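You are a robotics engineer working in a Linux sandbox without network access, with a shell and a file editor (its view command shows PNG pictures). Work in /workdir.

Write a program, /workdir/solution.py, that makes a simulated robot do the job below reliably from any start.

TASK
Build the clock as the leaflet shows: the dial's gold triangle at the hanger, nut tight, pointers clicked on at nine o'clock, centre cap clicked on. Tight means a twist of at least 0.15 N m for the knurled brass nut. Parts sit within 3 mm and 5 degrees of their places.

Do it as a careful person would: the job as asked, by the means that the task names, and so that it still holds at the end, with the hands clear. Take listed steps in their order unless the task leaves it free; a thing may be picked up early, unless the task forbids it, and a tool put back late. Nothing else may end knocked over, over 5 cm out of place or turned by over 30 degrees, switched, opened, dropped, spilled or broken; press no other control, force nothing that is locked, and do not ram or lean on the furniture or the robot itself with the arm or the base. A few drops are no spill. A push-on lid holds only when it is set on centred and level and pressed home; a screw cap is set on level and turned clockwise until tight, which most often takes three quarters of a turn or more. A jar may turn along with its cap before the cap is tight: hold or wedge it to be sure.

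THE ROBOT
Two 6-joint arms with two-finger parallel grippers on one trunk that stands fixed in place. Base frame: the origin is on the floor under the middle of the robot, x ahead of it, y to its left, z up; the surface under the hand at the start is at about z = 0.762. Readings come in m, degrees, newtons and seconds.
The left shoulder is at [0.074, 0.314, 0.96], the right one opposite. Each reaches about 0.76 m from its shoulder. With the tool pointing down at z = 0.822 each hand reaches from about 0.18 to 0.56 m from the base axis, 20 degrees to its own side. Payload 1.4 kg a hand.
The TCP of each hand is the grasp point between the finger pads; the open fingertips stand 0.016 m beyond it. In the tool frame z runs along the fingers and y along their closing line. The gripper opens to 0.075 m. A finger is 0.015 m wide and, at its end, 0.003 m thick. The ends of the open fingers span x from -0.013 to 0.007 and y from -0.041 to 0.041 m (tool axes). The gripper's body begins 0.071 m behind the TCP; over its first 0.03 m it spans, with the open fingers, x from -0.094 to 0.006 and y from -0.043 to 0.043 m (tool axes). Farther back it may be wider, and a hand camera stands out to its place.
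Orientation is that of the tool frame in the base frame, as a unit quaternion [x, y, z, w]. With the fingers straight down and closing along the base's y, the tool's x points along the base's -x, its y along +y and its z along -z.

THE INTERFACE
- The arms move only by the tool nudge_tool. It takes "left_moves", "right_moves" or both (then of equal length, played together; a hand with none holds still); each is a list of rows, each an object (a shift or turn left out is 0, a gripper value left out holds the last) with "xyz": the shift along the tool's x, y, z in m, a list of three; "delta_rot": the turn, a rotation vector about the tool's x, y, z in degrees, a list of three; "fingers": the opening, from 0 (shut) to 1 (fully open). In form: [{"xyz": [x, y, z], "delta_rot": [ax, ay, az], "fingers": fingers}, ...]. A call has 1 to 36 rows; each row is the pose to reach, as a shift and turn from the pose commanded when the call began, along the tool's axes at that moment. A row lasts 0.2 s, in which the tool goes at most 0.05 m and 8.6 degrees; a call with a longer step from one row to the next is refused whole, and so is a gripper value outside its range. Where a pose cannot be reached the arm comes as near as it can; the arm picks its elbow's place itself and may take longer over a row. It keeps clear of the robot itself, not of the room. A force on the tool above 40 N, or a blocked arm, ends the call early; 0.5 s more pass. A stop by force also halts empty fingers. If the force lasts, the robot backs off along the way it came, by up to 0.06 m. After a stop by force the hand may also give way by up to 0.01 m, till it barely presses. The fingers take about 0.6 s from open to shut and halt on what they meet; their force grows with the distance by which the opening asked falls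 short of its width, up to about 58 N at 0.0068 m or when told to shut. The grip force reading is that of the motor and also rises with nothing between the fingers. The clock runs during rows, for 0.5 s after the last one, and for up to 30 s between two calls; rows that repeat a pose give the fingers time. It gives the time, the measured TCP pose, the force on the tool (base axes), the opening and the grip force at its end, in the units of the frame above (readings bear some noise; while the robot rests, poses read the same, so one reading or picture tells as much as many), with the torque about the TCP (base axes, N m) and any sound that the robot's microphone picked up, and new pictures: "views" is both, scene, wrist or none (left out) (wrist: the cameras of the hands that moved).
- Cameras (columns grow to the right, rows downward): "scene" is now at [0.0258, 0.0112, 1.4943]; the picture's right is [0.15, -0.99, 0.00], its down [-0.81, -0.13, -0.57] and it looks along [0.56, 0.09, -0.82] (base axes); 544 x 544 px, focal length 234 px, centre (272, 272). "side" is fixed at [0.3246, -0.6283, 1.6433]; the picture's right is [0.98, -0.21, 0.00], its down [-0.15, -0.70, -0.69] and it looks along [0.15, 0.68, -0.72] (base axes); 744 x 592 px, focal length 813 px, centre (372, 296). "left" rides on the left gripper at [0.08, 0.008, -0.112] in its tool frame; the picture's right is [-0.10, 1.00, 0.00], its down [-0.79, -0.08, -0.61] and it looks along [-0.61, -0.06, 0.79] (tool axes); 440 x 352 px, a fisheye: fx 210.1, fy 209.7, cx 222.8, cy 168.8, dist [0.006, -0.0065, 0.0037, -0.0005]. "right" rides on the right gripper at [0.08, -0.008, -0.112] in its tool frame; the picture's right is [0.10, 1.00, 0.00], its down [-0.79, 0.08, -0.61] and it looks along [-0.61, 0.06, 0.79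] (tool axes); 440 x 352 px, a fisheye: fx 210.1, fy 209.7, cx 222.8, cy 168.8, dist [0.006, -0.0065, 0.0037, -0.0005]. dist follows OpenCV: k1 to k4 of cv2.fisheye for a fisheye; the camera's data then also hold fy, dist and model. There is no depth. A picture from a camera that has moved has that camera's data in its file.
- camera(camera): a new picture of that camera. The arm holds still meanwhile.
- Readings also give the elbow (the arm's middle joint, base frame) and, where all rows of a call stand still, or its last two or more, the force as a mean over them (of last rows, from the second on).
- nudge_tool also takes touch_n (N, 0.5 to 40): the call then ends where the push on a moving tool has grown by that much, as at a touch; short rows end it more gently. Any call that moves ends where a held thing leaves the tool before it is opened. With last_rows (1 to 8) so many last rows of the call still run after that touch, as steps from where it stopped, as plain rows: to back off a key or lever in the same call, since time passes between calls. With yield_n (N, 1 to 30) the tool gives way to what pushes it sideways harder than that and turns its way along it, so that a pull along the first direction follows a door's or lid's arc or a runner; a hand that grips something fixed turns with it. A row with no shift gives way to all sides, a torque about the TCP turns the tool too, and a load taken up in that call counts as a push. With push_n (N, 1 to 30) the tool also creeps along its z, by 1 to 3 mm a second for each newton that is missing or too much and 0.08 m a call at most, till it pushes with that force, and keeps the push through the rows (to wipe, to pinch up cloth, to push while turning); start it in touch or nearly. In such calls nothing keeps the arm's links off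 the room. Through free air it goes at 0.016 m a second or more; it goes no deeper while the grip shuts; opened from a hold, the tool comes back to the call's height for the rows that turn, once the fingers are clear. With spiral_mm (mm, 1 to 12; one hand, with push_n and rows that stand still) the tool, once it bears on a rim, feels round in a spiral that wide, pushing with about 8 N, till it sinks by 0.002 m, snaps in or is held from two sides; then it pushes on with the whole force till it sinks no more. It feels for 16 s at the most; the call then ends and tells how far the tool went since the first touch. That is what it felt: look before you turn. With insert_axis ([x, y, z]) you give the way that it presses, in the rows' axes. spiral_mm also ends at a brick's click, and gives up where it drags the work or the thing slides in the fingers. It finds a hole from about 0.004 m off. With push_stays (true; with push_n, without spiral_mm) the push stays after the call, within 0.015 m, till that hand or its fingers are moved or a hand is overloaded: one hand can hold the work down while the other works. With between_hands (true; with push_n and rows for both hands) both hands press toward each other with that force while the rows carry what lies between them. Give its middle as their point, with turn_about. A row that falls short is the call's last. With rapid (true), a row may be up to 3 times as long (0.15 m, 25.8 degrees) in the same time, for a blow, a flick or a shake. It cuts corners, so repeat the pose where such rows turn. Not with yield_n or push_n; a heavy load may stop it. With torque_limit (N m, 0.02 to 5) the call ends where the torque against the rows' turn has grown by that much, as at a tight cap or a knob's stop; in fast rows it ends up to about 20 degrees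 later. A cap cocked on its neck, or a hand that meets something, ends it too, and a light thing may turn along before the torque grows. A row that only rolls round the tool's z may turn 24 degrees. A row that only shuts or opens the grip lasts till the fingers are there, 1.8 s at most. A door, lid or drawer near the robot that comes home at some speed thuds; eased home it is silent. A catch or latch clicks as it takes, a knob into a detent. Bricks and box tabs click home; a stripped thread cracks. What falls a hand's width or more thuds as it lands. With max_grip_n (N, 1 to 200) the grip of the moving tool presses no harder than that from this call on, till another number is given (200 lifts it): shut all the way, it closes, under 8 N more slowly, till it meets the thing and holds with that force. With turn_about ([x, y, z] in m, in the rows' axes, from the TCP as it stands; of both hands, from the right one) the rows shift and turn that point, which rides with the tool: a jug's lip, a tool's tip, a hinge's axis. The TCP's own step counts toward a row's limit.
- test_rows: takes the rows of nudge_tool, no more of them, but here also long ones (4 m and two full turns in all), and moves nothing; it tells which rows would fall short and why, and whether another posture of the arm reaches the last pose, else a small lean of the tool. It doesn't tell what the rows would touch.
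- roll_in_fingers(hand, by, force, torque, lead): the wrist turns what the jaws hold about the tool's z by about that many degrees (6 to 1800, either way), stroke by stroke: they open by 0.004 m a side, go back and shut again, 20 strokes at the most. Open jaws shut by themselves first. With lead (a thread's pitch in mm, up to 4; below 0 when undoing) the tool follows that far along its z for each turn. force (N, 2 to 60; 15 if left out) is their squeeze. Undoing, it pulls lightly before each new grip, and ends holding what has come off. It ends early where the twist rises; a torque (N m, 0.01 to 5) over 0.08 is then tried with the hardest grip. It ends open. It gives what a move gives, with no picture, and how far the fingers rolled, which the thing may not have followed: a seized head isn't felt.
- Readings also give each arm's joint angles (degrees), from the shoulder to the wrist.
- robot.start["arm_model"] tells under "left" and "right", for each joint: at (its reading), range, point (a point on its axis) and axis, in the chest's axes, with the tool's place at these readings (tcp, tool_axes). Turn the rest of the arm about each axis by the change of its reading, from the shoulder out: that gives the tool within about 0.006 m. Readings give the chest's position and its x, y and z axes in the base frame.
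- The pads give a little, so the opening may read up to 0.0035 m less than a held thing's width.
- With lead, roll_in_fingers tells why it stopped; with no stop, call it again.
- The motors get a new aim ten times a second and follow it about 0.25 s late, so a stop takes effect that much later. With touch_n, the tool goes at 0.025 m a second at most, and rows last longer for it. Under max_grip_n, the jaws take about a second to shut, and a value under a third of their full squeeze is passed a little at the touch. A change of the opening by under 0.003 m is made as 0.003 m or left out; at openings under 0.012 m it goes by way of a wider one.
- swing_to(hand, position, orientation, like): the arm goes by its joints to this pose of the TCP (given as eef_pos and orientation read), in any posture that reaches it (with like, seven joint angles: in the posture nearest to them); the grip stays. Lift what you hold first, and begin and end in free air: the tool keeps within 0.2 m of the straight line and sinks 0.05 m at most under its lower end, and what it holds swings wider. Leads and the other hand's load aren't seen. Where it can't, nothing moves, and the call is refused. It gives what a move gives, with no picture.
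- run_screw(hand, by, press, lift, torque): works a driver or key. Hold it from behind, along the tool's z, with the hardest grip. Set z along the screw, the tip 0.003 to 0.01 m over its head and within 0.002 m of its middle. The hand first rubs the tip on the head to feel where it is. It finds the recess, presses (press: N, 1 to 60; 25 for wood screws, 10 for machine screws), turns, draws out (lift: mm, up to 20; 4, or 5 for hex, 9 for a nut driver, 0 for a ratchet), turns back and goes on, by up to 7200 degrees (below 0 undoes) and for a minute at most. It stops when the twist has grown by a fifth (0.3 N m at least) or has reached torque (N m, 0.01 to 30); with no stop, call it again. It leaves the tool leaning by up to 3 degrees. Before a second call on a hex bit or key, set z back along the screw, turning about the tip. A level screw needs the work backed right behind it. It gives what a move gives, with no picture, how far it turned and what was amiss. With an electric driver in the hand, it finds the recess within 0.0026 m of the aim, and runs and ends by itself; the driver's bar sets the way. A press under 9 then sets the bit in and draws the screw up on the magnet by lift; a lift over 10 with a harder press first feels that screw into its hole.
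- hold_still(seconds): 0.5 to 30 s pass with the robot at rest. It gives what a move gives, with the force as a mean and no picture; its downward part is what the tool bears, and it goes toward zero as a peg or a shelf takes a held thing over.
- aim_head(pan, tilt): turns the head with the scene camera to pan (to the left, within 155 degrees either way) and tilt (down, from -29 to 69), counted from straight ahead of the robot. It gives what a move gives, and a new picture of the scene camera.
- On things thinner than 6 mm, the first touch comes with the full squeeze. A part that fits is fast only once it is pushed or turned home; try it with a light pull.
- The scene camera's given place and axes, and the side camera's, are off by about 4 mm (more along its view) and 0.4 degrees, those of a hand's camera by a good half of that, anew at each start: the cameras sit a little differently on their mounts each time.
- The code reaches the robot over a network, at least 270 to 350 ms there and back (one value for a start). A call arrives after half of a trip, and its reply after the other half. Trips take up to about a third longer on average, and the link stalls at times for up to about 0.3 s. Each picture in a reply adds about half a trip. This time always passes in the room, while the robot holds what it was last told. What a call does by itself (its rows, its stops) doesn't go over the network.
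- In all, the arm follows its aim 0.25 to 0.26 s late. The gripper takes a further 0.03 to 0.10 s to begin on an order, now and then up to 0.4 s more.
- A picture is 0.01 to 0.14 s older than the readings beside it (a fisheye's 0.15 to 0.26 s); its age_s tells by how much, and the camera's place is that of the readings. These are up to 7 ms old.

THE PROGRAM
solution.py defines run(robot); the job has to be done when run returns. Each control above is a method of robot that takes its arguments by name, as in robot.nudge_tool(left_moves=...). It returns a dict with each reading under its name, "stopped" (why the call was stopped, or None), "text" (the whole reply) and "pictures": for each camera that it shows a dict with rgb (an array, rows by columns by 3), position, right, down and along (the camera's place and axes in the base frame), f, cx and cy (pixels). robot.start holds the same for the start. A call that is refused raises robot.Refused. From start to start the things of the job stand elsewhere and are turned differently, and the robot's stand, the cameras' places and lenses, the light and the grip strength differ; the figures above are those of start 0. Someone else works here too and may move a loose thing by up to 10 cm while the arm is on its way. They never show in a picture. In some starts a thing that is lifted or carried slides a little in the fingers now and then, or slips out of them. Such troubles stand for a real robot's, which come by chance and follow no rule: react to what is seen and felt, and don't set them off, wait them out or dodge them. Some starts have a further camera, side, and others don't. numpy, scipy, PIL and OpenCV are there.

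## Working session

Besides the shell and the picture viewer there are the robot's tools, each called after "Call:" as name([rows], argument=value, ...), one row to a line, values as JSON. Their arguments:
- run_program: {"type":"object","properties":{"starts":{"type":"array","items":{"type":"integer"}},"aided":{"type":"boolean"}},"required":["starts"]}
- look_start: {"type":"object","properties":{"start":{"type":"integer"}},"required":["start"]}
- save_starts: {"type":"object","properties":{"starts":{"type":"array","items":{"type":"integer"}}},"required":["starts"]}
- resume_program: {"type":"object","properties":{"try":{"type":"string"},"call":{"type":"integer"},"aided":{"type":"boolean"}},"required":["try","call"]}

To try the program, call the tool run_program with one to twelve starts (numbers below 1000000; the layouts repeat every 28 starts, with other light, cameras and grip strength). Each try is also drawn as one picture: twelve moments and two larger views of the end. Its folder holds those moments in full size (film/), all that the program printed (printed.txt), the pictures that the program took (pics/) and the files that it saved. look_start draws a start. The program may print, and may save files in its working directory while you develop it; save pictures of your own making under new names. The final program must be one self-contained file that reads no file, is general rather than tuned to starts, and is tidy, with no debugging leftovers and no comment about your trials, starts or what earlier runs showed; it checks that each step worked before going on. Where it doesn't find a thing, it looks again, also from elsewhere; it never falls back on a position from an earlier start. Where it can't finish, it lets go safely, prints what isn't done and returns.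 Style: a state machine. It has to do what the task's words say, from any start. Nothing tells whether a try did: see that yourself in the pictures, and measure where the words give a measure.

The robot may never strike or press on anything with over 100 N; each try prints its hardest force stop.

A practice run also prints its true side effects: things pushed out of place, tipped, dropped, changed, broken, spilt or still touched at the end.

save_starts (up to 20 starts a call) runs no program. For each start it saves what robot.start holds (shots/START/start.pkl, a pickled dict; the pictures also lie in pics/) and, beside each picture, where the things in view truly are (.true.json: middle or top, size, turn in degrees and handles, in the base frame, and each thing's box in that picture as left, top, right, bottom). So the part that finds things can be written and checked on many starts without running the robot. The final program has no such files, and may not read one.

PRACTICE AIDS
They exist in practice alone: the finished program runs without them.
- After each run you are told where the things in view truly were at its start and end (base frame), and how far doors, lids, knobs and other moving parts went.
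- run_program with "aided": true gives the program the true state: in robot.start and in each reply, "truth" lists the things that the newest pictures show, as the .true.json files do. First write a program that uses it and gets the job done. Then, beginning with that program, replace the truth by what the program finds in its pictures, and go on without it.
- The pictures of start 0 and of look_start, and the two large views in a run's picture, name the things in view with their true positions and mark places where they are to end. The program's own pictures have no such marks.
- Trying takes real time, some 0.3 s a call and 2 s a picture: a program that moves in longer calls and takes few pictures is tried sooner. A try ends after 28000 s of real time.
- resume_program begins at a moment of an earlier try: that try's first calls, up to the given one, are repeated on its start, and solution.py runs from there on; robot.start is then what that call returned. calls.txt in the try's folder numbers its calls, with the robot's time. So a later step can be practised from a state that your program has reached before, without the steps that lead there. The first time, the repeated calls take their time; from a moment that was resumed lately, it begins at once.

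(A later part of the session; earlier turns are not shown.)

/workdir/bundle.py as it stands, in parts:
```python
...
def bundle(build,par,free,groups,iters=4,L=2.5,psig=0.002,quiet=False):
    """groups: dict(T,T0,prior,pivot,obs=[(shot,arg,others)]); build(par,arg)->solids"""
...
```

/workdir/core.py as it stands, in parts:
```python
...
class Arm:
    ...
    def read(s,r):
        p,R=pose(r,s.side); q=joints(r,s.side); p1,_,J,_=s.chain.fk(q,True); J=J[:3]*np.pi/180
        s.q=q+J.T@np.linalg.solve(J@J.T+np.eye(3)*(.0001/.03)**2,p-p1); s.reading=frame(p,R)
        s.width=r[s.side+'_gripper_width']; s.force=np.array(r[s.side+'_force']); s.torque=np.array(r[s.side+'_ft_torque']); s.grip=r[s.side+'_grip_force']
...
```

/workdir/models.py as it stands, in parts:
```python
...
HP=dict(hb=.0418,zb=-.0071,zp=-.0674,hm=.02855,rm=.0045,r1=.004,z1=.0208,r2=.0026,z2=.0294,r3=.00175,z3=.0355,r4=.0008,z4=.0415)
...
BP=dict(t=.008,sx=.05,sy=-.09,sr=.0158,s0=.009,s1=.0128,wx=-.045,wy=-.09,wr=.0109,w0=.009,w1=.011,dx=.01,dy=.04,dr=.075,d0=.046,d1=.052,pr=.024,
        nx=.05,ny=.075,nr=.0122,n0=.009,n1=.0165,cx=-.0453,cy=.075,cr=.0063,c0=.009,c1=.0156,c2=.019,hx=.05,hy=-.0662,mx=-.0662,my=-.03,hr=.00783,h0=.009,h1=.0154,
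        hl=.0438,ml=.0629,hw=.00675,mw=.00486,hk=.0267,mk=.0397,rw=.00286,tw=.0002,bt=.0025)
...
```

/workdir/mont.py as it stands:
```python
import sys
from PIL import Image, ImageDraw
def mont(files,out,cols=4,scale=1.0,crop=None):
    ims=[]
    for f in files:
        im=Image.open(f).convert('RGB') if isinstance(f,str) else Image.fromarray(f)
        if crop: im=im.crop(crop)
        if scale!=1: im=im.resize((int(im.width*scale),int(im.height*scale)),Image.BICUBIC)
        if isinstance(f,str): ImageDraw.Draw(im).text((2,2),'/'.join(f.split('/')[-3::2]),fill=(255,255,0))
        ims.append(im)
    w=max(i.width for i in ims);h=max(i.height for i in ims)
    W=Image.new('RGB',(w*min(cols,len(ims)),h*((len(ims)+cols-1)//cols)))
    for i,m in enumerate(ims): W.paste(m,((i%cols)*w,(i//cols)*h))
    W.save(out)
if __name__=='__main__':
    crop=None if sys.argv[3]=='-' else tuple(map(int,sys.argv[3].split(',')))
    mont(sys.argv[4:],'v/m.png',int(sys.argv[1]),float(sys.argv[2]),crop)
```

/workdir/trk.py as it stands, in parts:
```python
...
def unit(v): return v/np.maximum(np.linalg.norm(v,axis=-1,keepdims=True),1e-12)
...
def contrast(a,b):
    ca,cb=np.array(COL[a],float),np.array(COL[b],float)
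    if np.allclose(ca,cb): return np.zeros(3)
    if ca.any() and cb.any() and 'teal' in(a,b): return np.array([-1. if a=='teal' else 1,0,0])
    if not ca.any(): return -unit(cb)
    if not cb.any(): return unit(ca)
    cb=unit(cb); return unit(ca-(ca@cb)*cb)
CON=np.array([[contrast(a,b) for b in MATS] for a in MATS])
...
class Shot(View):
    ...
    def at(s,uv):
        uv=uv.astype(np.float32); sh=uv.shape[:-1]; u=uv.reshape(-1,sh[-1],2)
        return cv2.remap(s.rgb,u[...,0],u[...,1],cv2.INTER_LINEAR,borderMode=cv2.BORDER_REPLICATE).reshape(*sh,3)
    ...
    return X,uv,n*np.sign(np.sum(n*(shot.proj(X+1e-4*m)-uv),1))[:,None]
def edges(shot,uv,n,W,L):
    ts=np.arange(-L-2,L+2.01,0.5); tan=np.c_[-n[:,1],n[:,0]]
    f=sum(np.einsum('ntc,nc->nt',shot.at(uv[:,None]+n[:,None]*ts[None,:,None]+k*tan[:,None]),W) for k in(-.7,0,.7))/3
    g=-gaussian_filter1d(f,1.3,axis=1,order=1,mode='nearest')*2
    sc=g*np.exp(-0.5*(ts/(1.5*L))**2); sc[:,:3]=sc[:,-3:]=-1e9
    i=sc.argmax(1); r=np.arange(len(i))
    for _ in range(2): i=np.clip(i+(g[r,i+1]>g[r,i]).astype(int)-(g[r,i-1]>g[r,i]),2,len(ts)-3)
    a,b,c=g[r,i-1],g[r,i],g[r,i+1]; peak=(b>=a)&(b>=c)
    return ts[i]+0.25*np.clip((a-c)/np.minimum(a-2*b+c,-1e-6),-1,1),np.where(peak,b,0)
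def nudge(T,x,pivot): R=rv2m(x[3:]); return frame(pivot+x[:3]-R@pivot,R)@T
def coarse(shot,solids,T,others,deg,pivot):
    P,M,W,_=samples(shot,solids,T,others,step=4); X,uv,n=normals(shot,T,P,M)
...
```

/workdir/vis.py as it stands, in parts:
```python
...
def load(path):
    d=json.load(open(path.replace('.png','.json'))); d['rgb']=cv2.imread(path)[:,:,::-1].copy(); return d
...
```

```bash
cd /workdir; cat bundle.py; for f in t4.py t5.py t6.py t8.py; do echo "--- $f"; cat $f; done | cut -c1-240; python3 -c "
import pickle; f=pickle.load(open('v/fits.pkl','rb')); print(type(f),len(f)); print({k:len(v) for k,v in f.items()} if isinstance(f,dict) else f[0])" | cut -c1-600
```

```text
from trk import *
from scipy.spatial import cKDTree
def dist_to(shot,solid,T,goal):
    P,M=solid.outline(inv(T)[:3,3],0.5/shot.f[0]); X,uv,n=normals(shot,T,P,M)
    i=cKDTree(uv).query(goal)[1]; return np.sum((goal-uv[i])*n[i],1)
def bundle(build,par,free,groups,iters=4,L=2.5,psig=0.002,quiet=False):
    """groups: dict(T,T0,prior,pivot,obs=[(shot,arg,others)]); build(par,arg)->solids"""
    par0=dict(par)
    for it in range(iters):
        Hs=np.eye(len(free))/psig**2; gs=np.array([par0[k]-par[k] for k in free])/psig**2; keep=[]; R2=[]
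        cache={}
        def B(p,arg,key):
            kk=(key,repr(arg))
            if kk not in cache: cache[kk]=build(p,arg)
            return cache[kk]
        for g in groups:
            T=g['T']; piv=g['pivot']; D=T@inv(g['T0']); x0=np.r_[app(D,piv)-piv,m2rv(D[:3,:3])]
            Hp=g['prior'].copy(); gp=-g['prior']@x0; Hx=np.zeros((6,len(free)))
            for shot,arg,others in g['obs']:
                so=B(par,arg,None); P,M,W,own=samples(shot,so,T,others)
                X,uv,n=normals(shot,T,P,M); off,st=edges(shot,uv,n,W,L); goal=uv+n*off[:,None]; r=off
                w=np.clip((st-1.5)/4,0,1)/(1+(r/max(.7,L/2/(it+1)))**2)**2/0.5**2
                G=np.stack([np.sum((shot.proj(X+1e-5*e)-uv)*n,1) for e in np.eye(3)],1)/1e-5; J=np.c_[G,np.cross(X-piv,G)]
                Jg=np.zeros((len(r),len(free)))
                base={i:dist_to(shot,so[i],T,uv[own==i]) for i in np.unique(own)}
                for j,k in enumerate(free):
                    s2=B({**par,k:par[k]+1e-4},arg,k)
                    for i in base:
                        if s2[i].pts.shape!=so[i].pts.shape or not np.allclose(s2[i].pts,so[i].pts,atol=1e-7): Jg[own==i,j]=-(dist_to(shot,s2[i],T,uv[own==i])-base[i])/1e-4
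                Jg=np.clip(Jg,-8000,8000)
                Hp+=J.T@(J*w[:,None]); gp+=J.T@(w*r); Hx+=J.T@(Jg*w[:,None]); Hs+=Jg.T@(Jg*w[:,None]); gs+=Jg.T@(w*r); R2+=list(r[(np.abs(r)<1.5)&(st>3)])
            Hi=np.linalg.inv(Hp); Hs-=Hx.T@Hi@Hx; gs-=Hx.T@Hi@gp; keep.append((Hi,gp,Hx))
        d=np.linalg.solve(Hs,gs)
        for k,v in zip(free,d): par[k]+=v
        for g,(Hi,gp,Hx) in zip(groups,keep): g['T']=nudge(g['T'],Hi@(gp-Hx@d),g['pivot'])
        print('it',it,'rms',np.std(R2).round(3),len(R2))
    sd=np.sqrt(np.diag(np.linalg.inv(Hs)))
    print(' '.join(f'{k}={par[k]*1e3:.2f}({s*1e3:.2f})' for k,s in zip(free,sd)))
    return par
--- t4.py
from kin import *
import pickle
np.set_printoptions(precision=2,suppress=True,linewidth=170)
for run in ('008_start2','008_start3','008_start26'):
    L=pickle.load(open(f'runs/{run}/log.pkl','rb')); st=pickle.load(open('shots/0/start.pkl','rb'))
    for h in ('left','right'):
        C=Chain(st,h); A=[];B=[];Q=[]
        for r in L:
            if r['tag'] in('dboard','holder','hboard','fing') and h in r['pictures']:
                q=C.ik(*pose(r,h),joints(r,h),clip=False)[0]; J=C.fk(q,True)[2]; tau=J.T@np.r_[r[h+'_force'],r[h+'_ft_torque']]
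                A.append(np.radians(q-r['qc'][h])); B.append(tau); Q.append(q)
        A=np.array(A);B=np.array(B)
        out=[]
        for j in range(6):
            M=np.c_[A[:,j],np.ones(len(A))]; k=np.linalg.lstsq(M,B[:,j],rcond=None)[0]; out.append('%6.1f %+.2f (%.3f)'%(k[0],k[1],np.std(B[:,j]-M@k)))
        print(run,h[0],' | '.join(out))
        if run=='008_start2' and h=='left':
            for a,b,q in zip(A,B,Q): print(np.degrees(a),b,q)
print(L[10]['text'])
--- t5.py
from bundle import *
from models import *
from kin import *
import pickle
from scipy.optimize import least_squares
np.set_printoptions(precision=1,suppress=True,linewidth=170)
F=pickle.load(open('v/fits.pkl','rb')); hp,bp=pickle.load(open('v/geo.pkl','rb')); st=pickle.load(open('shots/0/start.pkl','rb'))
for o in F:
    so={'holder':holder(),'dboard':dboard(bp),'hboard':hboard(bp)}[o['tag']]
    To=o['E']@inv(o['oth'][0][1])@o['T']; o['To']=To
    o['T'],o['info']=fit(o['sh'],so,o['T'],o['oth'],sig=(.02,8),pivot=o['tcp'],reach=(3,2,2)); o['rel']=inv(o['oth'][0][1])@o['T']
for run in ('008_start2','008_start3','008_start26'):
  for h in ('left','right'):
    C=Chain(st,h); O=[o for o in F if o['run']==run and o['h']==h and o['info']['share']>.74]
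    if run!='008_start2' and h=='right': O=[o for k,o in enumerate(O) if o['tag']=='holder' or k<2]
    for o in O: o['qq']=C.ik(o['Tt'][:3,3],o['Tt'][:3,:3],o['q'],clip=False)[0]
    for mode in (0,1):
      def res(x,pr=True):
        out=[]
        for o in O:
            d=x[:6]+(x[15:21]*np.sign(o['qc']-o['q']) if mode else 0)
            k=6 if o['tag']=='holder' else 9
            To=frame(o['To'][:3,3]+[x[k]*1e-3,x[k+1]*1e-3,0],Rz(x[k+2])@o['To'][:3,:3])
            E=To@inv(o['rel']); p,R=C.fk(o['qq']+d); p=p+R@x[12:15]*1e-3
            out.append(np.r_[(E[:3,3]-p)*1e3,np.degrees(m2rv(E[:3,:3]@R.T))*2])
        return np.r_[np.ravel(out),x[:6]/10,x[6:12]/1,x[12:15]/1,x[15:]/1] if pr else np.array(out)
      x=least_squares(res,np.zeros(21)).x; r=res(x,False)/[1,1,1,2,2,2]
      print(run[4:],h[0],'off',x[:6],'obj',x[6:12],'tool',x[12:15],'bl',np.round(x[15:],2).tolist() if mode else '','rms',np.round(r.std(0),2).tolist())
    if run=='008_start2': print(r)
--- t6.py
exec(open('t5.py').read().split("for run in")[0])
S=[]
for run in ('008_start2','008_start3','008_start26'):
  for h in ('left','right'):
    C=Chain(st,h); O=[o for o in F if o['run']==run and o['h']==h and o['info']['share']>.74]
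    if run!='008_start2' and h=='right': O=[o for k,o in enumerate(O) if o['tag']=='holder' or k<2]
    for o in O: o['qq']=C.ik(o['Tt'][:3,3],o['Tt'][:3,:3],o['q'],clip=False)[0]
    S.append((run,h,C,O))
def res1(C,O,x,g):
    out=[]
    for o in O:
        d=x[:6]+g[4]*np.sign(o['qc']-o['q']); k=6 if o['tag']=='holder' else 9
        R0=o['To'][:3,:3]
        if o['tag']=='dboard': R0=R0@Ry(g[5])@Rx(g[6])
        To=frame(o['To'][:3,3]+[x[k]*1e-3,x[k+1]*1e-3,g[0]*1e-3 if k==6 else 0],Rz(x[k+2])@R0)
        T=o['T'].copy(); T[:3,3]*=1+g[{'holder':1,'dboard':2,'hboard':3}[o['tag']]]/100
        E=To@inv(inv(o['oth'][0][1])@T); p,R=C.fk(o['qq']+d); p=p+R@(x[12:15]+g[7:10])*1e-3
        out.append(np.r_[(E[:3,3]-p)*1e3,np.degrees(m2rv(E[:3,:3]@R.T))*2])
    return np.array(out)
def res(X):
    g=X[:10]; return np.concatenate([np.r_[res1(C,O,x,g).ravel(),x[:6]/5,x[6:12]/1,x[12:15]/.5] for (_,_,C,O),x in zip(S,X[10:].reshape(-1,15))]+[g/10])
X=least_squares(res,np.zeros(100),max_nfev=5).x
np.set_printoptions(precision=2)
print('dz,scales,bl,tilt,tool',X[:10])
for (run,h,C,O),x in zip(S,X[10:].reshape(-1,15)): print(run,h,x,res1(C,O,x,X[:10]).std(0)/[1,1,1,2,2,2])
--- t8.py
from bundle import *
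from models import *
import pickle,sys
F=pickle.load(open('v/fits.pkl','rb'))
pr=np.diag(1/np.r_[[.03]*3,[np.radians(8)]*3]**2)
for o in F: o['base']=o['sh'].rgb.copy()
for gam in (1,1.6,2.2):
    for o in F: o['sh'].rgb=(140*(o['base']/140)**gam/gam**.5).astype(np.float32)
    def groups(idx): return [dict(T=F[i]['T'],T0=F[i]['T'],prior=pr,pivot=F[i]['tcp'],obs=[(F[i]['sh'],None,F[i]['oth'])]) for i in idx]
    print('GAMMA',gam)
    bp=dict(BP); bundle(hboard,bp,'nr n0 n1 cr c0 c1 c2 hr h0 h1 hl ml hw mw rw bt hy mx t'.split(),groups(list(range(13,22))+[39,40,65,66]),iters=3)
    bp=dict(BP); bundle(dboard,bp,'t sr s0 s1 wr w0 w1 dr d0 d1'.split(),groups([i for i,o in enumerate(F) if o['tag']=='dboard']),iters=3)
<class 'list'> 78
{'run': '008_start2', 'h': 'left', 'tag': 'dboard', 'sh': <trk.Shot object at 0x7ff920d53b60>, 'T': array([[ 0.11262819,  0.99352226,  0.01511334,  0.08408879],
       [ 0.52064609, -0.07196302,  0.85073437, -0.13432316],
       [ 0.84631113, -0.08794797, -0.52537855,  0.20398455],
       [ 0.        ,  0.        ,  0.        ,  1.        ]]), 'oth': [(<trk.Solid object at 0x7ff920d53cb0>, array([[-9.71979410e-02,  9.95262036e-01, -2.45747008e-03,
        -7.93775860e-04],
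       [-7.86572228e-01, -7.83295487e-02, -6.12510092e-01,
        -5.80215615e-03],
       [-6.09800534e-01, -5.76017420e-02,  7.90458948e-01,
         1.34996960e-01],
       [ 0.00000000e+00,  0.00000000e+00,  0.00000000e+00,
         1.00000000e+00]])), (<trk.Solid object at 0x7ff9204a1e50>, array([[-9.71979410e-02,  9.95262036e-01, -2.45747008e-03,
        -7.93775860e-04],
       [-7.86572228e-01, -7.83295487e-02, -6.12510092e-01,
        -5.80215615e-03],
       [-6.09800534e-01, -5.76017420e-02,  7.90458948e-01,
         1.34996960e-01],
       [ 0.00000000e+00,  0.00000000e+00,  0.00000000e+00,
         1.00000000e+00]])), (<trk.Solid object at 0x7ff9204a25d0>, array([[-9.71979410e-02,  9.95262036e-01, -2.45747008e-03,
        -7.93775860e-04],
       [-7.86572228e-01, -7.83295487e-02, -6.12510092e-01,
        -5.80215615e-03],
       [-6.09800534e-01, -5.76017420e-02,  7.90458948e-01,
         1.34996960e-01],
       [ 0.00000000e+00,  0.00000000e+00,  0.00000000e+00,
         1.00000000e+00]])), (<trk.Solid object at 0x7ff9204ace90>, array([[-9.71979410e-02,  9.95262036e-01, -2.45747008e-03,
        -7.93775860e-04],
       [-7.86572228e-01, -7.83295487e-02, -6.12510092e-01,
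        -5.80215615e-03],
       [-6.09800534e-01, -5.76017420e-02,  7.90458948e-01,
         1.34996960e-01],
       [ 0.00000000e+00,  0.00000000e+00,  0.00000000e+00,
         1.00000000e+00]])), (<trk.Solid object at 0x7ff9204ad0f0>, array([[-9.71979410e-02,  9.95262036e-01, -2.45747008e-03,
        -7.93775860e-04],
       [-7.86572228e-01, -7.83295487e-02, -6.12510092e-01,
        -5.80215615e-03],
       [-6.09800534e-01, -5.76017420e-02,  7.90458948e-01,
         1.34996960e-01],
       [ 0.00000000e+00,  0.00000000e+00,  0.00000000e+00,
         1.00000000e+00]])), (<trk.Solid object at 0x7ff920161010>, array([[-9.71979410e-02,  9.95262036e-01, -2.45747008e-03,
        -7.93775860e-04],
       [-7.86572228e-01, -7.83295487e-02, -6.12510092e-01,
        -5.80215615e-03],
       [-6.09800534e-01, -5.76017420e-02,  7.90458948e-01,
         1.34996960e-01],
       [ 0.00000000e+00,  0.00000000e+00,  0.00000000e+00,
         1.00000000e+00]]))], 'info': {'share': np.float64(0.8188976377952756), 'rms': np.float64(0.4742471769667227), 'n': 254, 'P': array([[ 0.09482343, -0.12      ,  0.        ],
       [ 0.08936072, -0.12      ,  0.        ],
       [ 0.08397914, -0.12      ,  0.        ],
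       [ 0.07867689, -0.12      ,  0.        ],
       [ 0.07345222, -0.12      ,  0.        ],
       [ 0.06830346, -0.12      ,  0.        ],
       [ 0.06322895, -0.12      ,  0.        ],
       [ 0.05822711, -0.12      ,  0.        ],
       [ 0.05329637, -0.12      ,  0.        ],
       [ 0.04843525, -0.12      ,  0.        ],
       [ 0.04364226, -0.12      ,  0.        ],
       [ 0.038916  , -0.12      ,  0.        ],
       [ 0.03425507, -0.12      ,  0.        ],
       [ 0.02965814, -0.12      ,  0.        ],
       [ 0.02512388, -0.12      ,  0.        ],
       [ 0.02065104, -0.12      ,  0.        ],
       [ 0.01623836, -0.12      ,  0.        ],
       [ 0.01188465, -0.12      ,  0.        ],
       [ 0.00758873, -0.12      ,  0.        ],
       [ 0.00334945, -0.12      ,  0.        ],
       [-0.00083429, -0.12      ,  0.        ],
       [-0.00496358, -0.12      ,  0.        ],
       [-0.00903948, -0.12      ,  0.        ],
       [-0.01306302, -0.12      ,  0.        ],
       [-0.01703519, -0.12      ,  0.        ],
       [-0.02095698, -0.12      ,  0.        ],
       [-0.02482934, -0.12      ,  0.        ],
       [-0.02865319, -0.12      ,  0.        ],
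       [-0.03242945, -0.12      ,  0.        ],
       [-0.03615899, -0.12      ,  0.        ],
       [-0.03984268, -0.12      ,  0.        ],
       [-0.04348136, -0.12      ,  0.        ],
       [-0.04707584, -0.12      ,  0.        ],
       [-0.05062693, -0.12      ,  0.        ],
       [-0.05413541, -0.12      ,  0.        ],
       [-0.05760205, -0.12      ,  0.        ],
       [-0.06102757, -0.12      ,  0.        ],
       [-0.06441273, -0.12      ,  0.        ],
       [ 0.1       , -0.1170404 ,  0.        ],
       [ 0.1       , -0.11292021,  0.        ],
       [ 0.1       , -0.10877539,  0.        ],
       [ 0.1       , -0.10460571,  0.        ],
       [ 0.1       , -0.10041095,  0.        ],
       [ 0.1       , -0.09619088,  0.        ],
       [ 0.1       , -0.09194526,  0.        ],
       [ 0.1       , -0.08767387,  0.        ],
       [ 0.1       , -0.08337647,  0.        ],
       [ 0.1       , -0.07905283,  0.        ],
       [ 0.1       , -0.0747027 ,  0.        ],
       [ 0.1       , -0.07032583,  0.        ],
       [ 0.1       , -0.06592199,  0.        ],
       [ 0.1       , -0.06149092,  0.        ],
       [ 0.1       , -0.05703236,  0.        ],
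       [ 0.1       , -0.05254606,  0.        ],
       [ 0.1       , -0.04803177,  0.        ],
       [ 0.1       , -0.04348921,  0.        ],
       [ 0.1       , -0.03891813,  0.        ],
       [ 0.1       , -0.03431824,  0.        ],
       [ 0.1       , -0.02968929,  0.        ],
       [ 0.1       , -0.02503099,  0.        ],
       [ 0.1       , -0.02034306,  0.        ],
       [ 0.1       , -0.01562522,  0.        ],
       [ 0.1       , -0.01087718,  0.        ],
       [-0.0427635 ,  0.12      ,  0.        ],
       [ 0.04360802, -0.1046439 ,  0.009     ],
       [ 0.03403884, -0.09080734,  0.009     ],
       [ 0.06333367, -0.09881625,  0.013     ],
       [ 0.06597867, -0.08941516,  0.013     ],
       [ 0.06534737, -0.0854937 ,  0.013     ],
       [ 0.06308084, -0.08077118,  0.013     ],
       [ 0.06522817, -0.08501858,  0.013     ],
       [ 0.05193199, -0.10587265,  0.013     ],
       [ 0.03972468, -0.10223295,  0.009     ],
       [ 0.04190822, -0.10377763,  0.009     ],
       [ 0.03826279, -0.10085576,  0.009     ],
       [ 0.03595692, -0.0976586 ,  0.009     ],
       [ 0.03465818, -0.09452944,  0.009     ],
       [ 0.03490758, -0.09530915,  0.009     ],
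       [ 0.06290607, -0.08051279,  0.013     ],
       [ 0.05693762, -0.07558211,  0.013     ],
       [ 0.05808196, -0.07621635,  0.013     ],
       [ 0.06592671, -0.09124501,  0.013     ],
       [ 0.05581494, -0.10488291,  0.013     ],
       [ 0.05900214, -0.10321976,  0.013     ],
       [ 0.06282509, -0.09958202,  0.013     ],
       [ 0.04737593, -0.10579926,  0.009     ],
       [ 0.04749318, -0.10582741,  0.01199311],
       [ 0.04836113, -0.10589572,  0.013     ],
       [ 0.04406554, -0.07516659,  0.009     ],
       [ 0.04554728, -0.07463976,  0.009     ],
       [ 0.03401247, -0.08952767,  0.009     ],
       [ 0.03463562, -0.08556454,  0.009     ],
       [ 0.04997372, -0.07397737,  0.009     ],
       [ 0.06522141, -0.09499773,  0.013     ],
       [ 0.06528141, -0.09478106,  0.013     ],
       [ 0.04035982, -0.07722459,  0.009     ],
       [ 0.04104879, -0.07674904,  0.009     ],
       [ 0.03541944, -0.08345511,  0.009     ],
       [ 0.03756597, -0.07996011,  0.009     ],
       [ 0.03655439, -0.08136642,  0.009     ],
       [ 0.0536692 , -0.07445165,  0.013     ],
       [ 0.05063831, -0.07402554,  0.013     ],
< truncated lines 277-1125 >
...  [ 6.44449155e-01,  5.50411576e-01,  5.30784687e-01],
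       [ 3.65418464e-01,  8.82198211e-01,  2.96977547e-01],
       [ 4.80776053e-01,  7.84555214e-01,  3.91570559e-01],
       [ 7.54624342e-01, -5.93902237e-02,  6.53463774e-01],
       [ 3.49951813e-01, -8.44858413e-01,  4.04657870e-01],
       [ 4.58418519e-01, -7.48071033e-01,  4.79835587e-01],
       [ 6.17468145e-01, -5.27367616e-01,  5.83623583e-01],
       [-2.33296153e-01, -9.71748411e-01, -3.57481487e-02],
       [-1.88021696e-01, -9.82164875e-01, -0.00000000e+00],
       [-7.81662879e-02, -9.93196857e-01,  8.63135818e-02],
       [-3.68241425e-01,  8.89013442e-01, -2.72127456e-01],
       [-2.30084361e-01,  9.58370338e-01, -1.69078332e-01],
       [-8.18395112e-01,  6.44090922e-02, -5.71034946e-01],
       [-8.01249848e-01,  1.92363069e-01, -5.66564322e-01],
       [-7.83440676e-02,  9.95455762e-01, -5.41297699e-02],
       [ 7.11698011e-01, -2.94794968e-01,  6.37637725e-01],
       [ 7.39028904e-01, -1.77425142e-01,  6.49889681e-01],
       [-5.86335615e-01,  6.86510801e-01, -4.30015659e-01],
       [-4.87572038e-01,  7.95645252e-01, -3.59474812e-01],
       [-7.70817989e-01,  3.19283265e-01, -5.51269285e-01],
       [-6.65213085e-01,  5.68145647e-01, -4.84460603e-01],
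       [-7.26031875e-01,  4.44912905e-01, -5.24337890e-01],
       [ 2.29312649e-01,  9.55155923e-01,  1.87330916e-01],
       [ 7.82803942e-02,  9.94646715e-01,  6.74543645e-02],
       [-9.64566475e-01, -7.59130279e-02, -2.52683059e-01],
       [ 9.36237902e-01,  7.36835209e-02,  3.43553970e-01],
       [-7.80989586e-02, -9.92341358e-01,  9.57036118e-02],
       [-6.46031809e-01, -7.56406064e-01, -1.02434212e-01],
       [-5.21677155e-01, -8.51299745e-01, -5.60507865e-02],
       [-2.33213280e-01, -9.71403221e-01,  4.45796952e-02],
       [-2.32472627e-01,  9.68318178e-01, -9.11942138e-02],
       [-7.52425506e-01, -6.42632092e-01, -1.44498620e-01],
       [-8.38526557e-01, -5.13849735e-01, -1.81195094e-01],
       [-9.44975848e-01, -2.26868629e-01, -2.35693174e-01],
       [ 5.16029289e-01,  8.42083265e-01,  1.56874307e-01],
       [ 6.36075872e-01,  7.44749159e-01,  2.01881585e-01],
       [ 8.19299955e-01,  5.02067658e-01,  2.76903684e-01],
       [ 8.79691729e-01,  3.64380245e-01,  3.05564231e-01],
       [ 9.18632630e-01,  2.20544182e-01,  3.27832816e-01],
       [ 8.65095132e-01, -3.58334136e-01,  3.51008632e-01],
       [ 2.29146167e-01, -9.54462475e-01,  1.91032504e-01],
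       [ 7.19679930e-01, -6.14664728e-01,  3.22874696e-01],
       [ 6.19740196e-01, -7.25622540e-01,  2.98988327e-01],
       [ 3.72188793e-01, -8.98543231e-01,  2.32584534e-01],
       [-3.79208902e-01,  9.15491274e-01, -1.34448261e-01],
       [ 3.80434139e-01,  9.18449257e-01,  1.08262775e-01],
       [ 2.33059856e-01,  9.70764163e-01,  5.74460090e-02],
       [-7.83833585e-02,  9.95955001e-01, -4.39281909e-02],
       [ 7.84576740e-02,  9.96899269e-01,  6.02005236e-03],
       [-9.61939487e-01,  7.57062795e-02, -2.62566148e-01],
       [-9.37534847e-01,  2.25082203e-01, -2.65266681e-01],
       [ 9.32864684e-01, -7.34180429e-02,  3.52665949e-01],
       [ 9.08979881e-01, -2.18226762e-01,  3.55151596e-01],
       [-5.14659718e-01,  8.39848330e-01, -1.72569282e-01],
       [-8.25763772e-01,  5.06028690e-01, -2.49096683e-01],
       [-8.91915025e-01,  3.69443300e-01, -2.60766634e-01],
       [ 5.86805675e-01,  1.46307087e-01,  7.96400236e-01],
       [-3.14045721e-01, -8.62833527e-01, -3.96097955e-01],
       [-3.14045721e-01, -8.62833527e-01, -3.96097955e-01],
       [ 6.98092435e-01, -2.26823982e-01,  6.79130204e-01],
       [ 7.01964831e-01, -2.83612201e-01,  6.53306586e-01],
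       [ 6.56347163e-01, -2.29201480e-02,  7.54110780e-01],
       [ 6.69993220e-01, -7.04191250e-02,  7.39019778e-01],
       [ 6.91199563e-01, -1.72335407e-01,  7.01814556e-01],
       [ 6.91199563e-01, -1.72335407e-01,  7.01814556e-01],
       [ 6.81712051e-01, -1.20204228e-01,  7.21678338e-01],
       [ 2.73867430e-01,  5.15069724e-01,  8.12219065e-01],
       [ 3.06220300e-01,  4.90054920e-01,  8.16134366e-01],
       [ 3.66962545e-01,  4.37328931e-01,  8.21024906e-01],
       [ 3.37221855e-01,  4.64146065e-01,  8.19054242e-01],
       [ 3.37221855e-01,  4.64146065e-01,  8.19054242e-01],
       [ 6.06111621e-01,  1.06873832e-01,  7.88166662e-01],
       [-6.13026355e-01, -6.34807374e-01, -4.70338480e-01],
       [-6.13026355e-01, -6.34807374e-01, -4.70338480e-01],
       [ 2.89136114e-01, -9.57287996e-01, -0.00000000e+00],
       [ 3.41587996e-01, -9.38505306e-01,  5.02536628e-02],
       [ 2.75616607e-01, -9.61189337e-01, -1.22696382e-02],
       [ 1.38060325e-01, -9.82350257e-01, -1.26203482e-01],
       [ 1.38060325e-01, -9.82350257e-01, -1.26203482e-01],
       [ 2.07390101e-01, -9.75693715e-01, -7.07892684e-02],
       [ 5.60065663e-01, -7.70864253e-01,  3.03471178e-01],
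       [ 4.04061076e-01, -9.07536036e-01,  1.14511965e-01],
       [ 5.99277326e-01, -7.14190906e-01,  3.61660113e-01],
       [ 6.31658099e-01, -6.54101110e-01,  4.16124722e-01],
       [-8.94910742e-01,  4.36477133e-01,  9.28572896e-02],
       [-8.94910742e-01,  4.36477133e-01,  9.28572896e-02],
       [ 7.02328689e-01, -3.42548589e-01,  6.24015126e-01],
       [ 6.90312454e-01, -4.65621630e-01,  5.53773612e-01],
       [ 6.98639808e-01, -4.03359881e-01,  5.90934196e-01],
       [ 1.28778320e-01,  6.05854361e-01,  7.85083841e-01],
       [ 1.67641235e-01,  5.84634464e-01,  7.93787730e-01],
       [ 2.40062148e-01,  5.39188412e-01,  8.07245948e-01],
       [ 2.04693405e-01,  5.62390509e-01,  8.01135148e-01],
       [ 2.04693405e-01,  5.62390509e-01,  8.01135148e-01],
       [ 5.66399389e-01,  1.84034317e-01,  8.03320050e-01],
       [ 5.44957285e-01,  2.20177035e-01,  8.09038708e-01],
       [ 4.99108636e-01,  2.88160505e-01,  8.17223405e-01],
       [ 5.22520271e-01,  2.54850164e-01,  8.13648548e-01],
       [ 5.22520271e-01,  2.54850164e-01,  8.13648548e-01],
       [ 3.95521651e-01,  4.09574659e-01,  8.22077382e-01],
       [ 4.22966814e-01,  3.80841030e-01,  8.22228182e-01],
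       [ 4.74724458e-01,  3.20205690e-01,  8.19820106e-01],
       [ 4.49353523e-01,  3.51073449e-01,  8.21479668e-01],
       [ 4.49353523e-01,  3.51073449e-01,  8.21479668e-01],
       [ 6.41023930e-01,  2.23850489e-02,  7.67194389e-01],
       [ 6.24225472e-01,  6.56087409e-02,  7.78484459e-01],
       [-7.72098397e-01, -4.45771218e-01, -4.52937177e-01],
       [-7.72098397e-01, -4.45771218e-01, -4.52937177e-01],
       [-7.35155764e-01, -4.95868824e-01, -4.62233828e-01],
       [-7.35155764e-01, -4.95868824e-01, -4.62233828e-01],
       [-6.55600079e-01, -5.90304963e-01, -4.70880651e-01],
       [-6.96308056e-01, -5.44015476e-01, -4.68190402e-01],
       [-6.96308056e-01, -5.44015476e-01, -4.68190402e-01],
       [-4.73487117e-01, -7.57737782e-01, -4.49047217e-01],
       [-4.73487117e-01, -7.57737782e-01, -4.49047217e-01],
       [-1.95450577e-01, -9.19522671e-01, -3.40994325e-01],
       [-1.95450577e-01, -9.19522671e-01, -3.40994325e-01],
       [-2.56004084e-01, -8.92792340e-01, -3.70653136e-01],
       [-5.22061187e-01, -7.18555579e-01, -4.59488842e-01],
       [-5.22061187e-01, -7.18555579e-01, -4.59488842e-01],
       [-5.68539932e-01, -6.77559507e-01, -4.66557027e-01],
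       [-5.68539932e-01, -6.77559507e-01, -4.66557027e-01],
       [ 6.86440839e-02, -9.81656135e-01, -1.77874177e-01],
       [-2.78008342e-15, -9.74274693e-01, -2.25363758e-01],
       [-2.78008342e-15, -9.74274693e-01, -2.25363758e-01],
       [-1.32454370e-01, -9.42461812e-01, -3.06955327e-01],
       [-6.71965175e-02, -9.60954971e-01, -2.68421630e-01],
       [-6.71965175e-02, -9.60954971e-01, -2.68421630e-01],
       [ 5.14135339e-01, -8.22788536e-01,  2.42247557e-01],
       [ 4.61897651e-01, -8.68703136e-01,  1.78900592e-01],
       [ 6.76745282e-01, -5.28731362e-01,  5.12307495e-01],
       [ 6.57360726e-01, -5.91890256e-01,  4.66414838e-01],
       [-6.98196891e-01,  6.28659304e-01,  3.42503403e-01],
       [-7.55748734e-01,  5.90455623e-01,  2.83206653e-01],
       [-8.07031760e-01, -3.93615690e-01, -4.40189080e-01],
       [-8.07031760e-01, -3.93615690e-01, -4.40189080e-01],
       [-8.39782830e-01, -3.39294287e-01, -4.23844528e-01],
       [-8.39782830e-01, -3.39294287e-01, -4.23844528e-01],
       [-8.97646065e-01, -2.23808301e-01, -3.79659567e-01],
       [-8.70100322e-01, -2.82712732e-01, -4.03731274e-01],
       [-8.70100322e-01, -2.82712732e-01, -4.03731274e-01],
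       [-9.58868595e-01, -3.34844292e-02, -2.81868428e-01],
       [-9.58868595e-01, -3.34844292e-02, -2.81868428e-01],
       [ 8.79723675e-02,  6.25955920e-01,  7.74880668e-01],
       [-1.49585712e-01,  7.03745442e-01,  6.94526074e-01],
       [-2.04417308e-01,  7.12887873e-01,  6.70823706e-01],
       [-3.21247420e-01,  7.21533518e-01,  6.13342872e-01],
       [-2.61690937e-01,  7.18989940e-01,  6.43872130e-01],
       [-3.69588653e-01, -8.30109706e-01, -4.17518985e-01],
       [-3.69588653e-01, -8.30109706e-01, -4.17518985e-01],
       [-4.22701781e-01, -7.94986426e-01, -4.35108937e-01],
       [-4.22701781e-01, -7.94986426e-01, -4.35108937e-01],
       [-8.55239359e-01,  4.93772674e-01,  1.57334628e-01],
       [-8.08508856e-01,  5.45346109e-01,  2.21158431e-01],
       [-9.74543720e-01,  1.71838352e-01, -1.44000411e-01],
       [-9.21988649e-01, -1.62571475e-01, -3.51436264e-01],
       [-9.21988649e-01, -1.62571475e-01, -3.51436264e-01],
       [-9.42601528e-01, -9.90714127e-02, -3.18884328e-01],
       [ 0.00000000e+00,  6.62255813e-01,  7.49277811e-01],
       [ 0.00000000e+00,  6.62255813e-01,  7.49277811e-01],
       [ 4.50896296e-02,  6.44811745e-01,  7.63010314e-01],
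       [-9.72562141e-02,  6.92013921e-01,  7.15302706e-01],
       [-4.74157832e-02,  6.78077291e-01,  7.33459563e-01],
       [-5.09919529e-01,  7.01844020e-01,  4.97390235e-01],
       [-6.37184758e-01,  6.59824132e-01,  3.98280930e-01],
       [-5.74024883e-01,  6.84096216e-01,  4.50008668e-01],
       [-3.82799190e-01,  7.19940568e-01,  5.78921721e-01],
       [-4.45900217e-01,  7.13589513e-01,  5.40336010e-01],
       [-4.45900217e-01,  7.13589513e-01,  5.40336010e-01],
       [-9.70100786e-01,  3.38766659e-02, -2.40326520e-01],
       [-9.75567282e-01,  1.02536253e-01, -1.94305933e-01],
       [-9.66377104e-01,  2.40944873e-01, -8.97823024e-02],
       [-9.66377104e-01,  2.40944873e-01, -8.97823024e-02],
       [-9.50562663e-01,  3.08856532e-01, -3.22221537e-02],
       [-9.26796374e-01,  3.74450041e-01,  2.89075864e-02],
       [-9.38832918e-01,  3.44372983e-01,  0.00000000e+00]]), 'st': array([14.55139446, 14.46378349, 13.82834617, 12.89501172, 12.6041915 ,
       12.90617426, 13.14221975, 13.80786869, 13.68048202, 13.04703205,
       12.37744679, 12.06190118, 12.56316606, 11.70182325, 13.35474499,
       13.6485166 , 13.1725912 , 12.89681277, 13.64645327, 13.65973275,
       13.95998705, 13.66139032, 13.51864311, 12.82692179, 12.47367839,
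       13.19151209, 10.90879771,  9.46209018,  9.94753022, 10.39943956,
       10.41569995, 11.30354622, 11.72255158, 12.22304818, 11.53871844,
       10.33114707,  9.89617855,  8.21730247, 14.37908064, 15.69415252,
       15.85775613, 14.59480278, 14.62167901, 14.8103532 , 14.12720301,
       13.45931907, 13.49223837, 13.44780555, 13.87310036, 14.24050738,
       13.51712782, 12.65471861, 12.75062359, 13.74489987, 12.81624189,
       12.50801571, 12.59744436, 12.76133402, 13.38882713, 12.92228808,
       12.79474191, 13.21707596,  9.45469252,  3.29573975, 62.30445022,
       48.92169055, 84.0126363 , 79.01270154, 73.3138782 , 66.61239003,
       71.68914406, 64.86967387, 55.29104052, 60.2791284 , 54.71033345,
       55.5390381 , 53.36336718, 53.24397731, 66.65390803, 53.89971024,
       55.04661126, 76.41380468, 76.32153206, 79.41788732, 81.45723994,
       59.30814384, 59.38339587, 63.38179153, 26.99572084, 28.60857578,
       47.32193494, 40.67707774, 23.75717235, 81.04360035, 81.94641612,
       24.39956647, 23.1632314 , 36.51969216, 28.40999382, 32.31017423,
       46.53257365, 30.60382566,  6.55179112, 10.58410696,  4.48297891,
        4.7329629 ,  3.79653872,  3.92983411,  6.2269621 ,  4.80304077,
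        4.2996525 ,  4.27677752, 11.5666986 , 11.92673775, 13.01242455,
       10.91324578, 10.79534838,  8.46055988,  7.14046333,  8.1544754 ,
        7.45430258,  6.9799994 ,  7.4567525 , 12.46268323, 11.50790464,
        8.60112657, 10.72616183,  9.18548376, 10.13418424, 11.01643795,
       10.04698677,  7.41929782, 10.69804759, 10.46676621, 20.19790514,
       17.22348058, 16.71615849,  6.27767277,  2.96596551, 12.72905752,
       10.60163839, 18.63877451, 10.07766584, 19.48211143, 13.83497577,
       17.46940701, 16.45936879, 14.46541385, 13.41167861, 20.02387903,
       26.00598472, 23.60441939,  9.51827282, 10.567092  ,  9.00024287,
       13.16973271, 11.61034415, 10.88354173, 12.79719564, 13.13657268,
       10.49853881,  6.02912773, 18.7506661 , 21.32183647,  2.69298623,
       19.14449551, 12.95956963, 16.57777663,  0.69800564,  0.        ,
        0.        ,  0.        , 20.93313039, 17.35395645, 23.29115611,
       23.20223988, 21.1152923 , 19.94522672, 10.41245348, 20.02626638,
       16.60623853, 11.73177954, 19.77078477, 20.56023937, 27.6973087 ,
       28.34036788, 29.20916482, 27.93930321, 26.82070337, 26.71316517,
       26.07096007, 11.59264346, 14.5406658 , 18.64483488, 16.9329535 ,
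       17.97197726, 13.15415255, 16.739771  , 20.02189957, 19.34083252,
       12.50754672, 17.0930872 , 12.05244465, 15.44859885, 18.19881679,
       15.79314676, 12.68782658, 15.79629607, 17.76140528,  9.47903728,
       19.42758987, 17.05510964, 25.7801201 , 17.50550094, 21.28664853,
       25.04607927, 13.48012165, 25.88221599, 22.85718356, 16.99727037,
       17.97810999,  0.        , 15.09451177,  8.96150404, 21.46697605,
       15.64915133, 16.11143037, 16.48051373, 15.76693024, 13.82031453,
       13.35690078,  8.10714893, 26.34391084, 24.97507699, 30.89122868,
       22.70174685,  3.27616453,  4.03080346,  0.        ,  9.91400577,
        3.47540188, 24.03274479, 20.42865208, 21.67012906, 22.65127983,
       22.62140312, 22.29095524, 17.36801817, 15.90556516, 30.97145794,
       27.75318324, 32.19765006, 14.6512183 , 17.10084445])}, 'tcp': array([-0.00079378, -0.00580216,  0.13499696]), 'Tt': array([[-0.91903008,  0.15374395,  0.36296902,  0.5237    ],
       [ 0.14779783,  0.98802584, -0.04428021,  0.2197    ],
       [-0.36543059,  0.01295119, -0.93074849,  0.8949    ],
       [ 0.        ,  0.        ,  0.        ,  1.        ]]), 'E': array([[-0.92999489,  0.12691804,  0.34496568,  0.51850823],
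       [ 0.11148819,  0.99168377, -0.06429368,  0.22180644],
       [-0.3502569 , -0.02133319, -0.9364107 ,  0.89229898],
       [ 0.        ,  0.        ,  0.        ,  1.        ]]), 'q': array([10.2, 35.9, 76.8, 45.9, 91.2,  1. ]), 'qc': array([1.00194683e+01, 3.70285049e+01, 7.61803008e+01, 4.67897684e+01,
       9.00036035e+01, 8.01834262e-03]), 't': 38.0}
```

```bash
cd /workdir; ls runs/026_start3/*.jpg | wc -l; python3 mont.py 2 0.75 - runs/026_start3/d113_hboard.jpg runs/026_start3/d130_holder.jpg runs/026_start3/d208_holder.jpg runs/013_start3/d086_dial.jpg
```

```text
111
```

View /workdir/v/m.png

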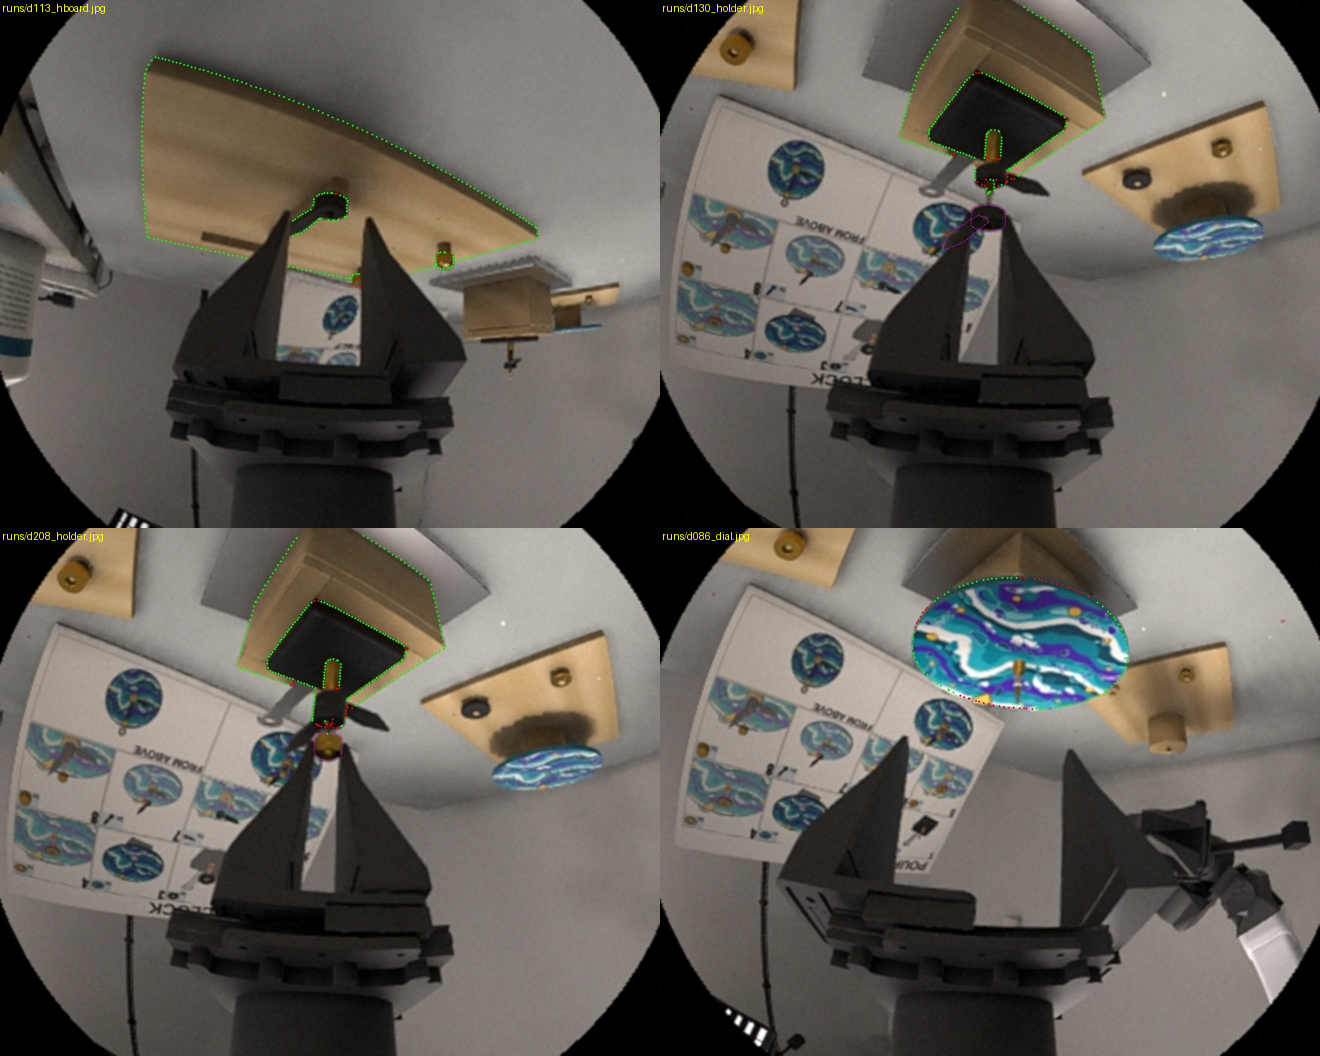

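```bash
cd /workdir
cp trk.py trk_old.py
python3 - <<'E'
s=open('trk.py').read()
a=s.index('def edges('); b=s.index('def nudge(')
s=s[:a]+'''def edges(shot,uv,n,W,L):
    ts=np.arange(-L-2,L+2.01,0.5); tan=np.c_[-n[:,1],n[:,0]]
    c=sum(shot.at(uv[:,None]+n[:,None]*ts[None,:,None]+k*tan[:,None]) for k in(-.7,0,.7))/3
    slope=lambda c:-gaussian_filter1d(np.einsum('ntc,nc->nt',c,W),1.3,axis=1,order=1,mode='nearest')*2
    g0=slope(c); g=slope((np.maximum(c,0)/128)**2.2)
    sc=g0*np.exp(-0.5*(ts/(1.5*L))**2); sc[:,:3]=sc[:,-3:]=-1e9
    i=sc.argmax(1); r=np.arange(len(i)); st=g0[r,i]
    for _ in range(3): i=np.clip(i+(g[r,i+1]>g[r,i]).astype(int)-(g[r,i-1]>g[r,i]),2,len(ts)-3)
    a,b,c=g[r,i-1],g[r,i],g[r,i+1]; peak=(b>=a)&(b>=c)
    return ts[i]+0.25*np.clip((a-c)/np.minimum(a-2*b+c,-1e-9),-1,1),np.where(peak,st,0)
'''+s[b:]
s=s.replace("    cb=unit(cb); return unit(ca-(ca@cb)*cb)","    cb=unit(cb); return unit(ca-(ca@cb)*cb)")
open('trk.py','w').write(s)
E
cat > t11.py <<'E'
from bundle import *
from models import *
import pickle,sys,trk,trk_old,bundle as bu
F=pickle.load(open('v/fits.pkl','rb')); pr=np.diag(1/np.r_[[.03]*3,[np.radians(8)]*3]**2)
def groups(idx): return [dict(T=F[i]['T'],T0=F[i]['T'],prior=pr,pivot=F[i]['tcp'],obs=[(F[i]['sh'],None,F[i]['oth'])]) for i in idx]
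H=[i for i,o in enumerate(F) if o['tag']=='holder' and o['info']['share']>.7]
for name,e in(('old',trk_old.edges),('lin',trk.edges)):
    bu.edges=e; print(name,len(H))
    bundle(holder,dict(HP),'zb zp hm rm r1 z1 r2 z2 r3 z3 z4'.split(),groups(H[::2]),iters=2)
    bundle(hboard,dict(BP),'nr n0 n1 cr c0 c1 c2 hr h0 h1 hl ml hw mw rw bt hy mx cx t'.split(),groups(list(range(13,22))+[39,40,65,66]),iters=2)
E
time python3 t11.py
```

```text
old 30
it 0 rms 0.548 3434
it 1 rms 0.308 3518
zb=-7.15(0.05) zp=-67.16(0.17) hm=28.56(0.04) rm=4.56(0.09) r1=3.99(0.03) z1=20.65(0.13) r2=2.44(0.16) z2=29.22(0.09) r3=1.74(0.04) z3=34.94(0.14) z4=41.91(1.94)
it 0 rms 0.295 4086
it 1 rms 0.212 4086
nr=12.16(0.05) n0=8.88(0.08) n1=16.32(0.07) cr=6.31(0.04) c0=9.02(0.09) c1=15.77(0.21) c2=18.94(0.18) hr=7.82(0.03) h0=8.81(0.05) h1=15.15(0.06) hl=43.59(0.13) ml=62.33(0.22) hw=6.78(0.07) mw=4.88(0.04) rw=2.93(0.05) bt=2.38(0.06) hy=-66.21(0.06) mx=-66.36(0.08) cx=-45.51(0.06) t=8.03(0.15)
lin 30
it 0 rms 0.571 3029
it 1 rms 0.353 3506
zb=-7.31(0.05) zp=-64.96(0.19) hm=28.63(0.04) rm=4.74(0.08) r1=3.91(0.03) z1=20.96(0.10) r2=2.77(0.11) z2=28.82(0.11) r3=2.31(0.05) z3=34.47(0.15) z4=41.49(1.96)
it 0 rms 0.389 3988
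it 1 rms 0.279 4082
nr=12.80(0.05) n0=9.17(0.08) n1=16.60(0.07) cr=6.75(0.04) c0=9.31(0.09) c1=15.80(0.20) c2=19.39(0.17) hr=7.98(0.03) h0=8.66(0.05) h1=15.19(0.07) hl=44.02(0.12) ml=62.93(0.20) hw=6.94(0.07) mw=4.99(0.04) rw=2.97(0.05) bt=2.62(0.06) hy=-66.38(0.06) mx=-66.54(0.08) cx=-45.72(0.06) t=8.53(0.15)
real	0m5.220s
user	0m4.020s
sys	0m0.651s
```

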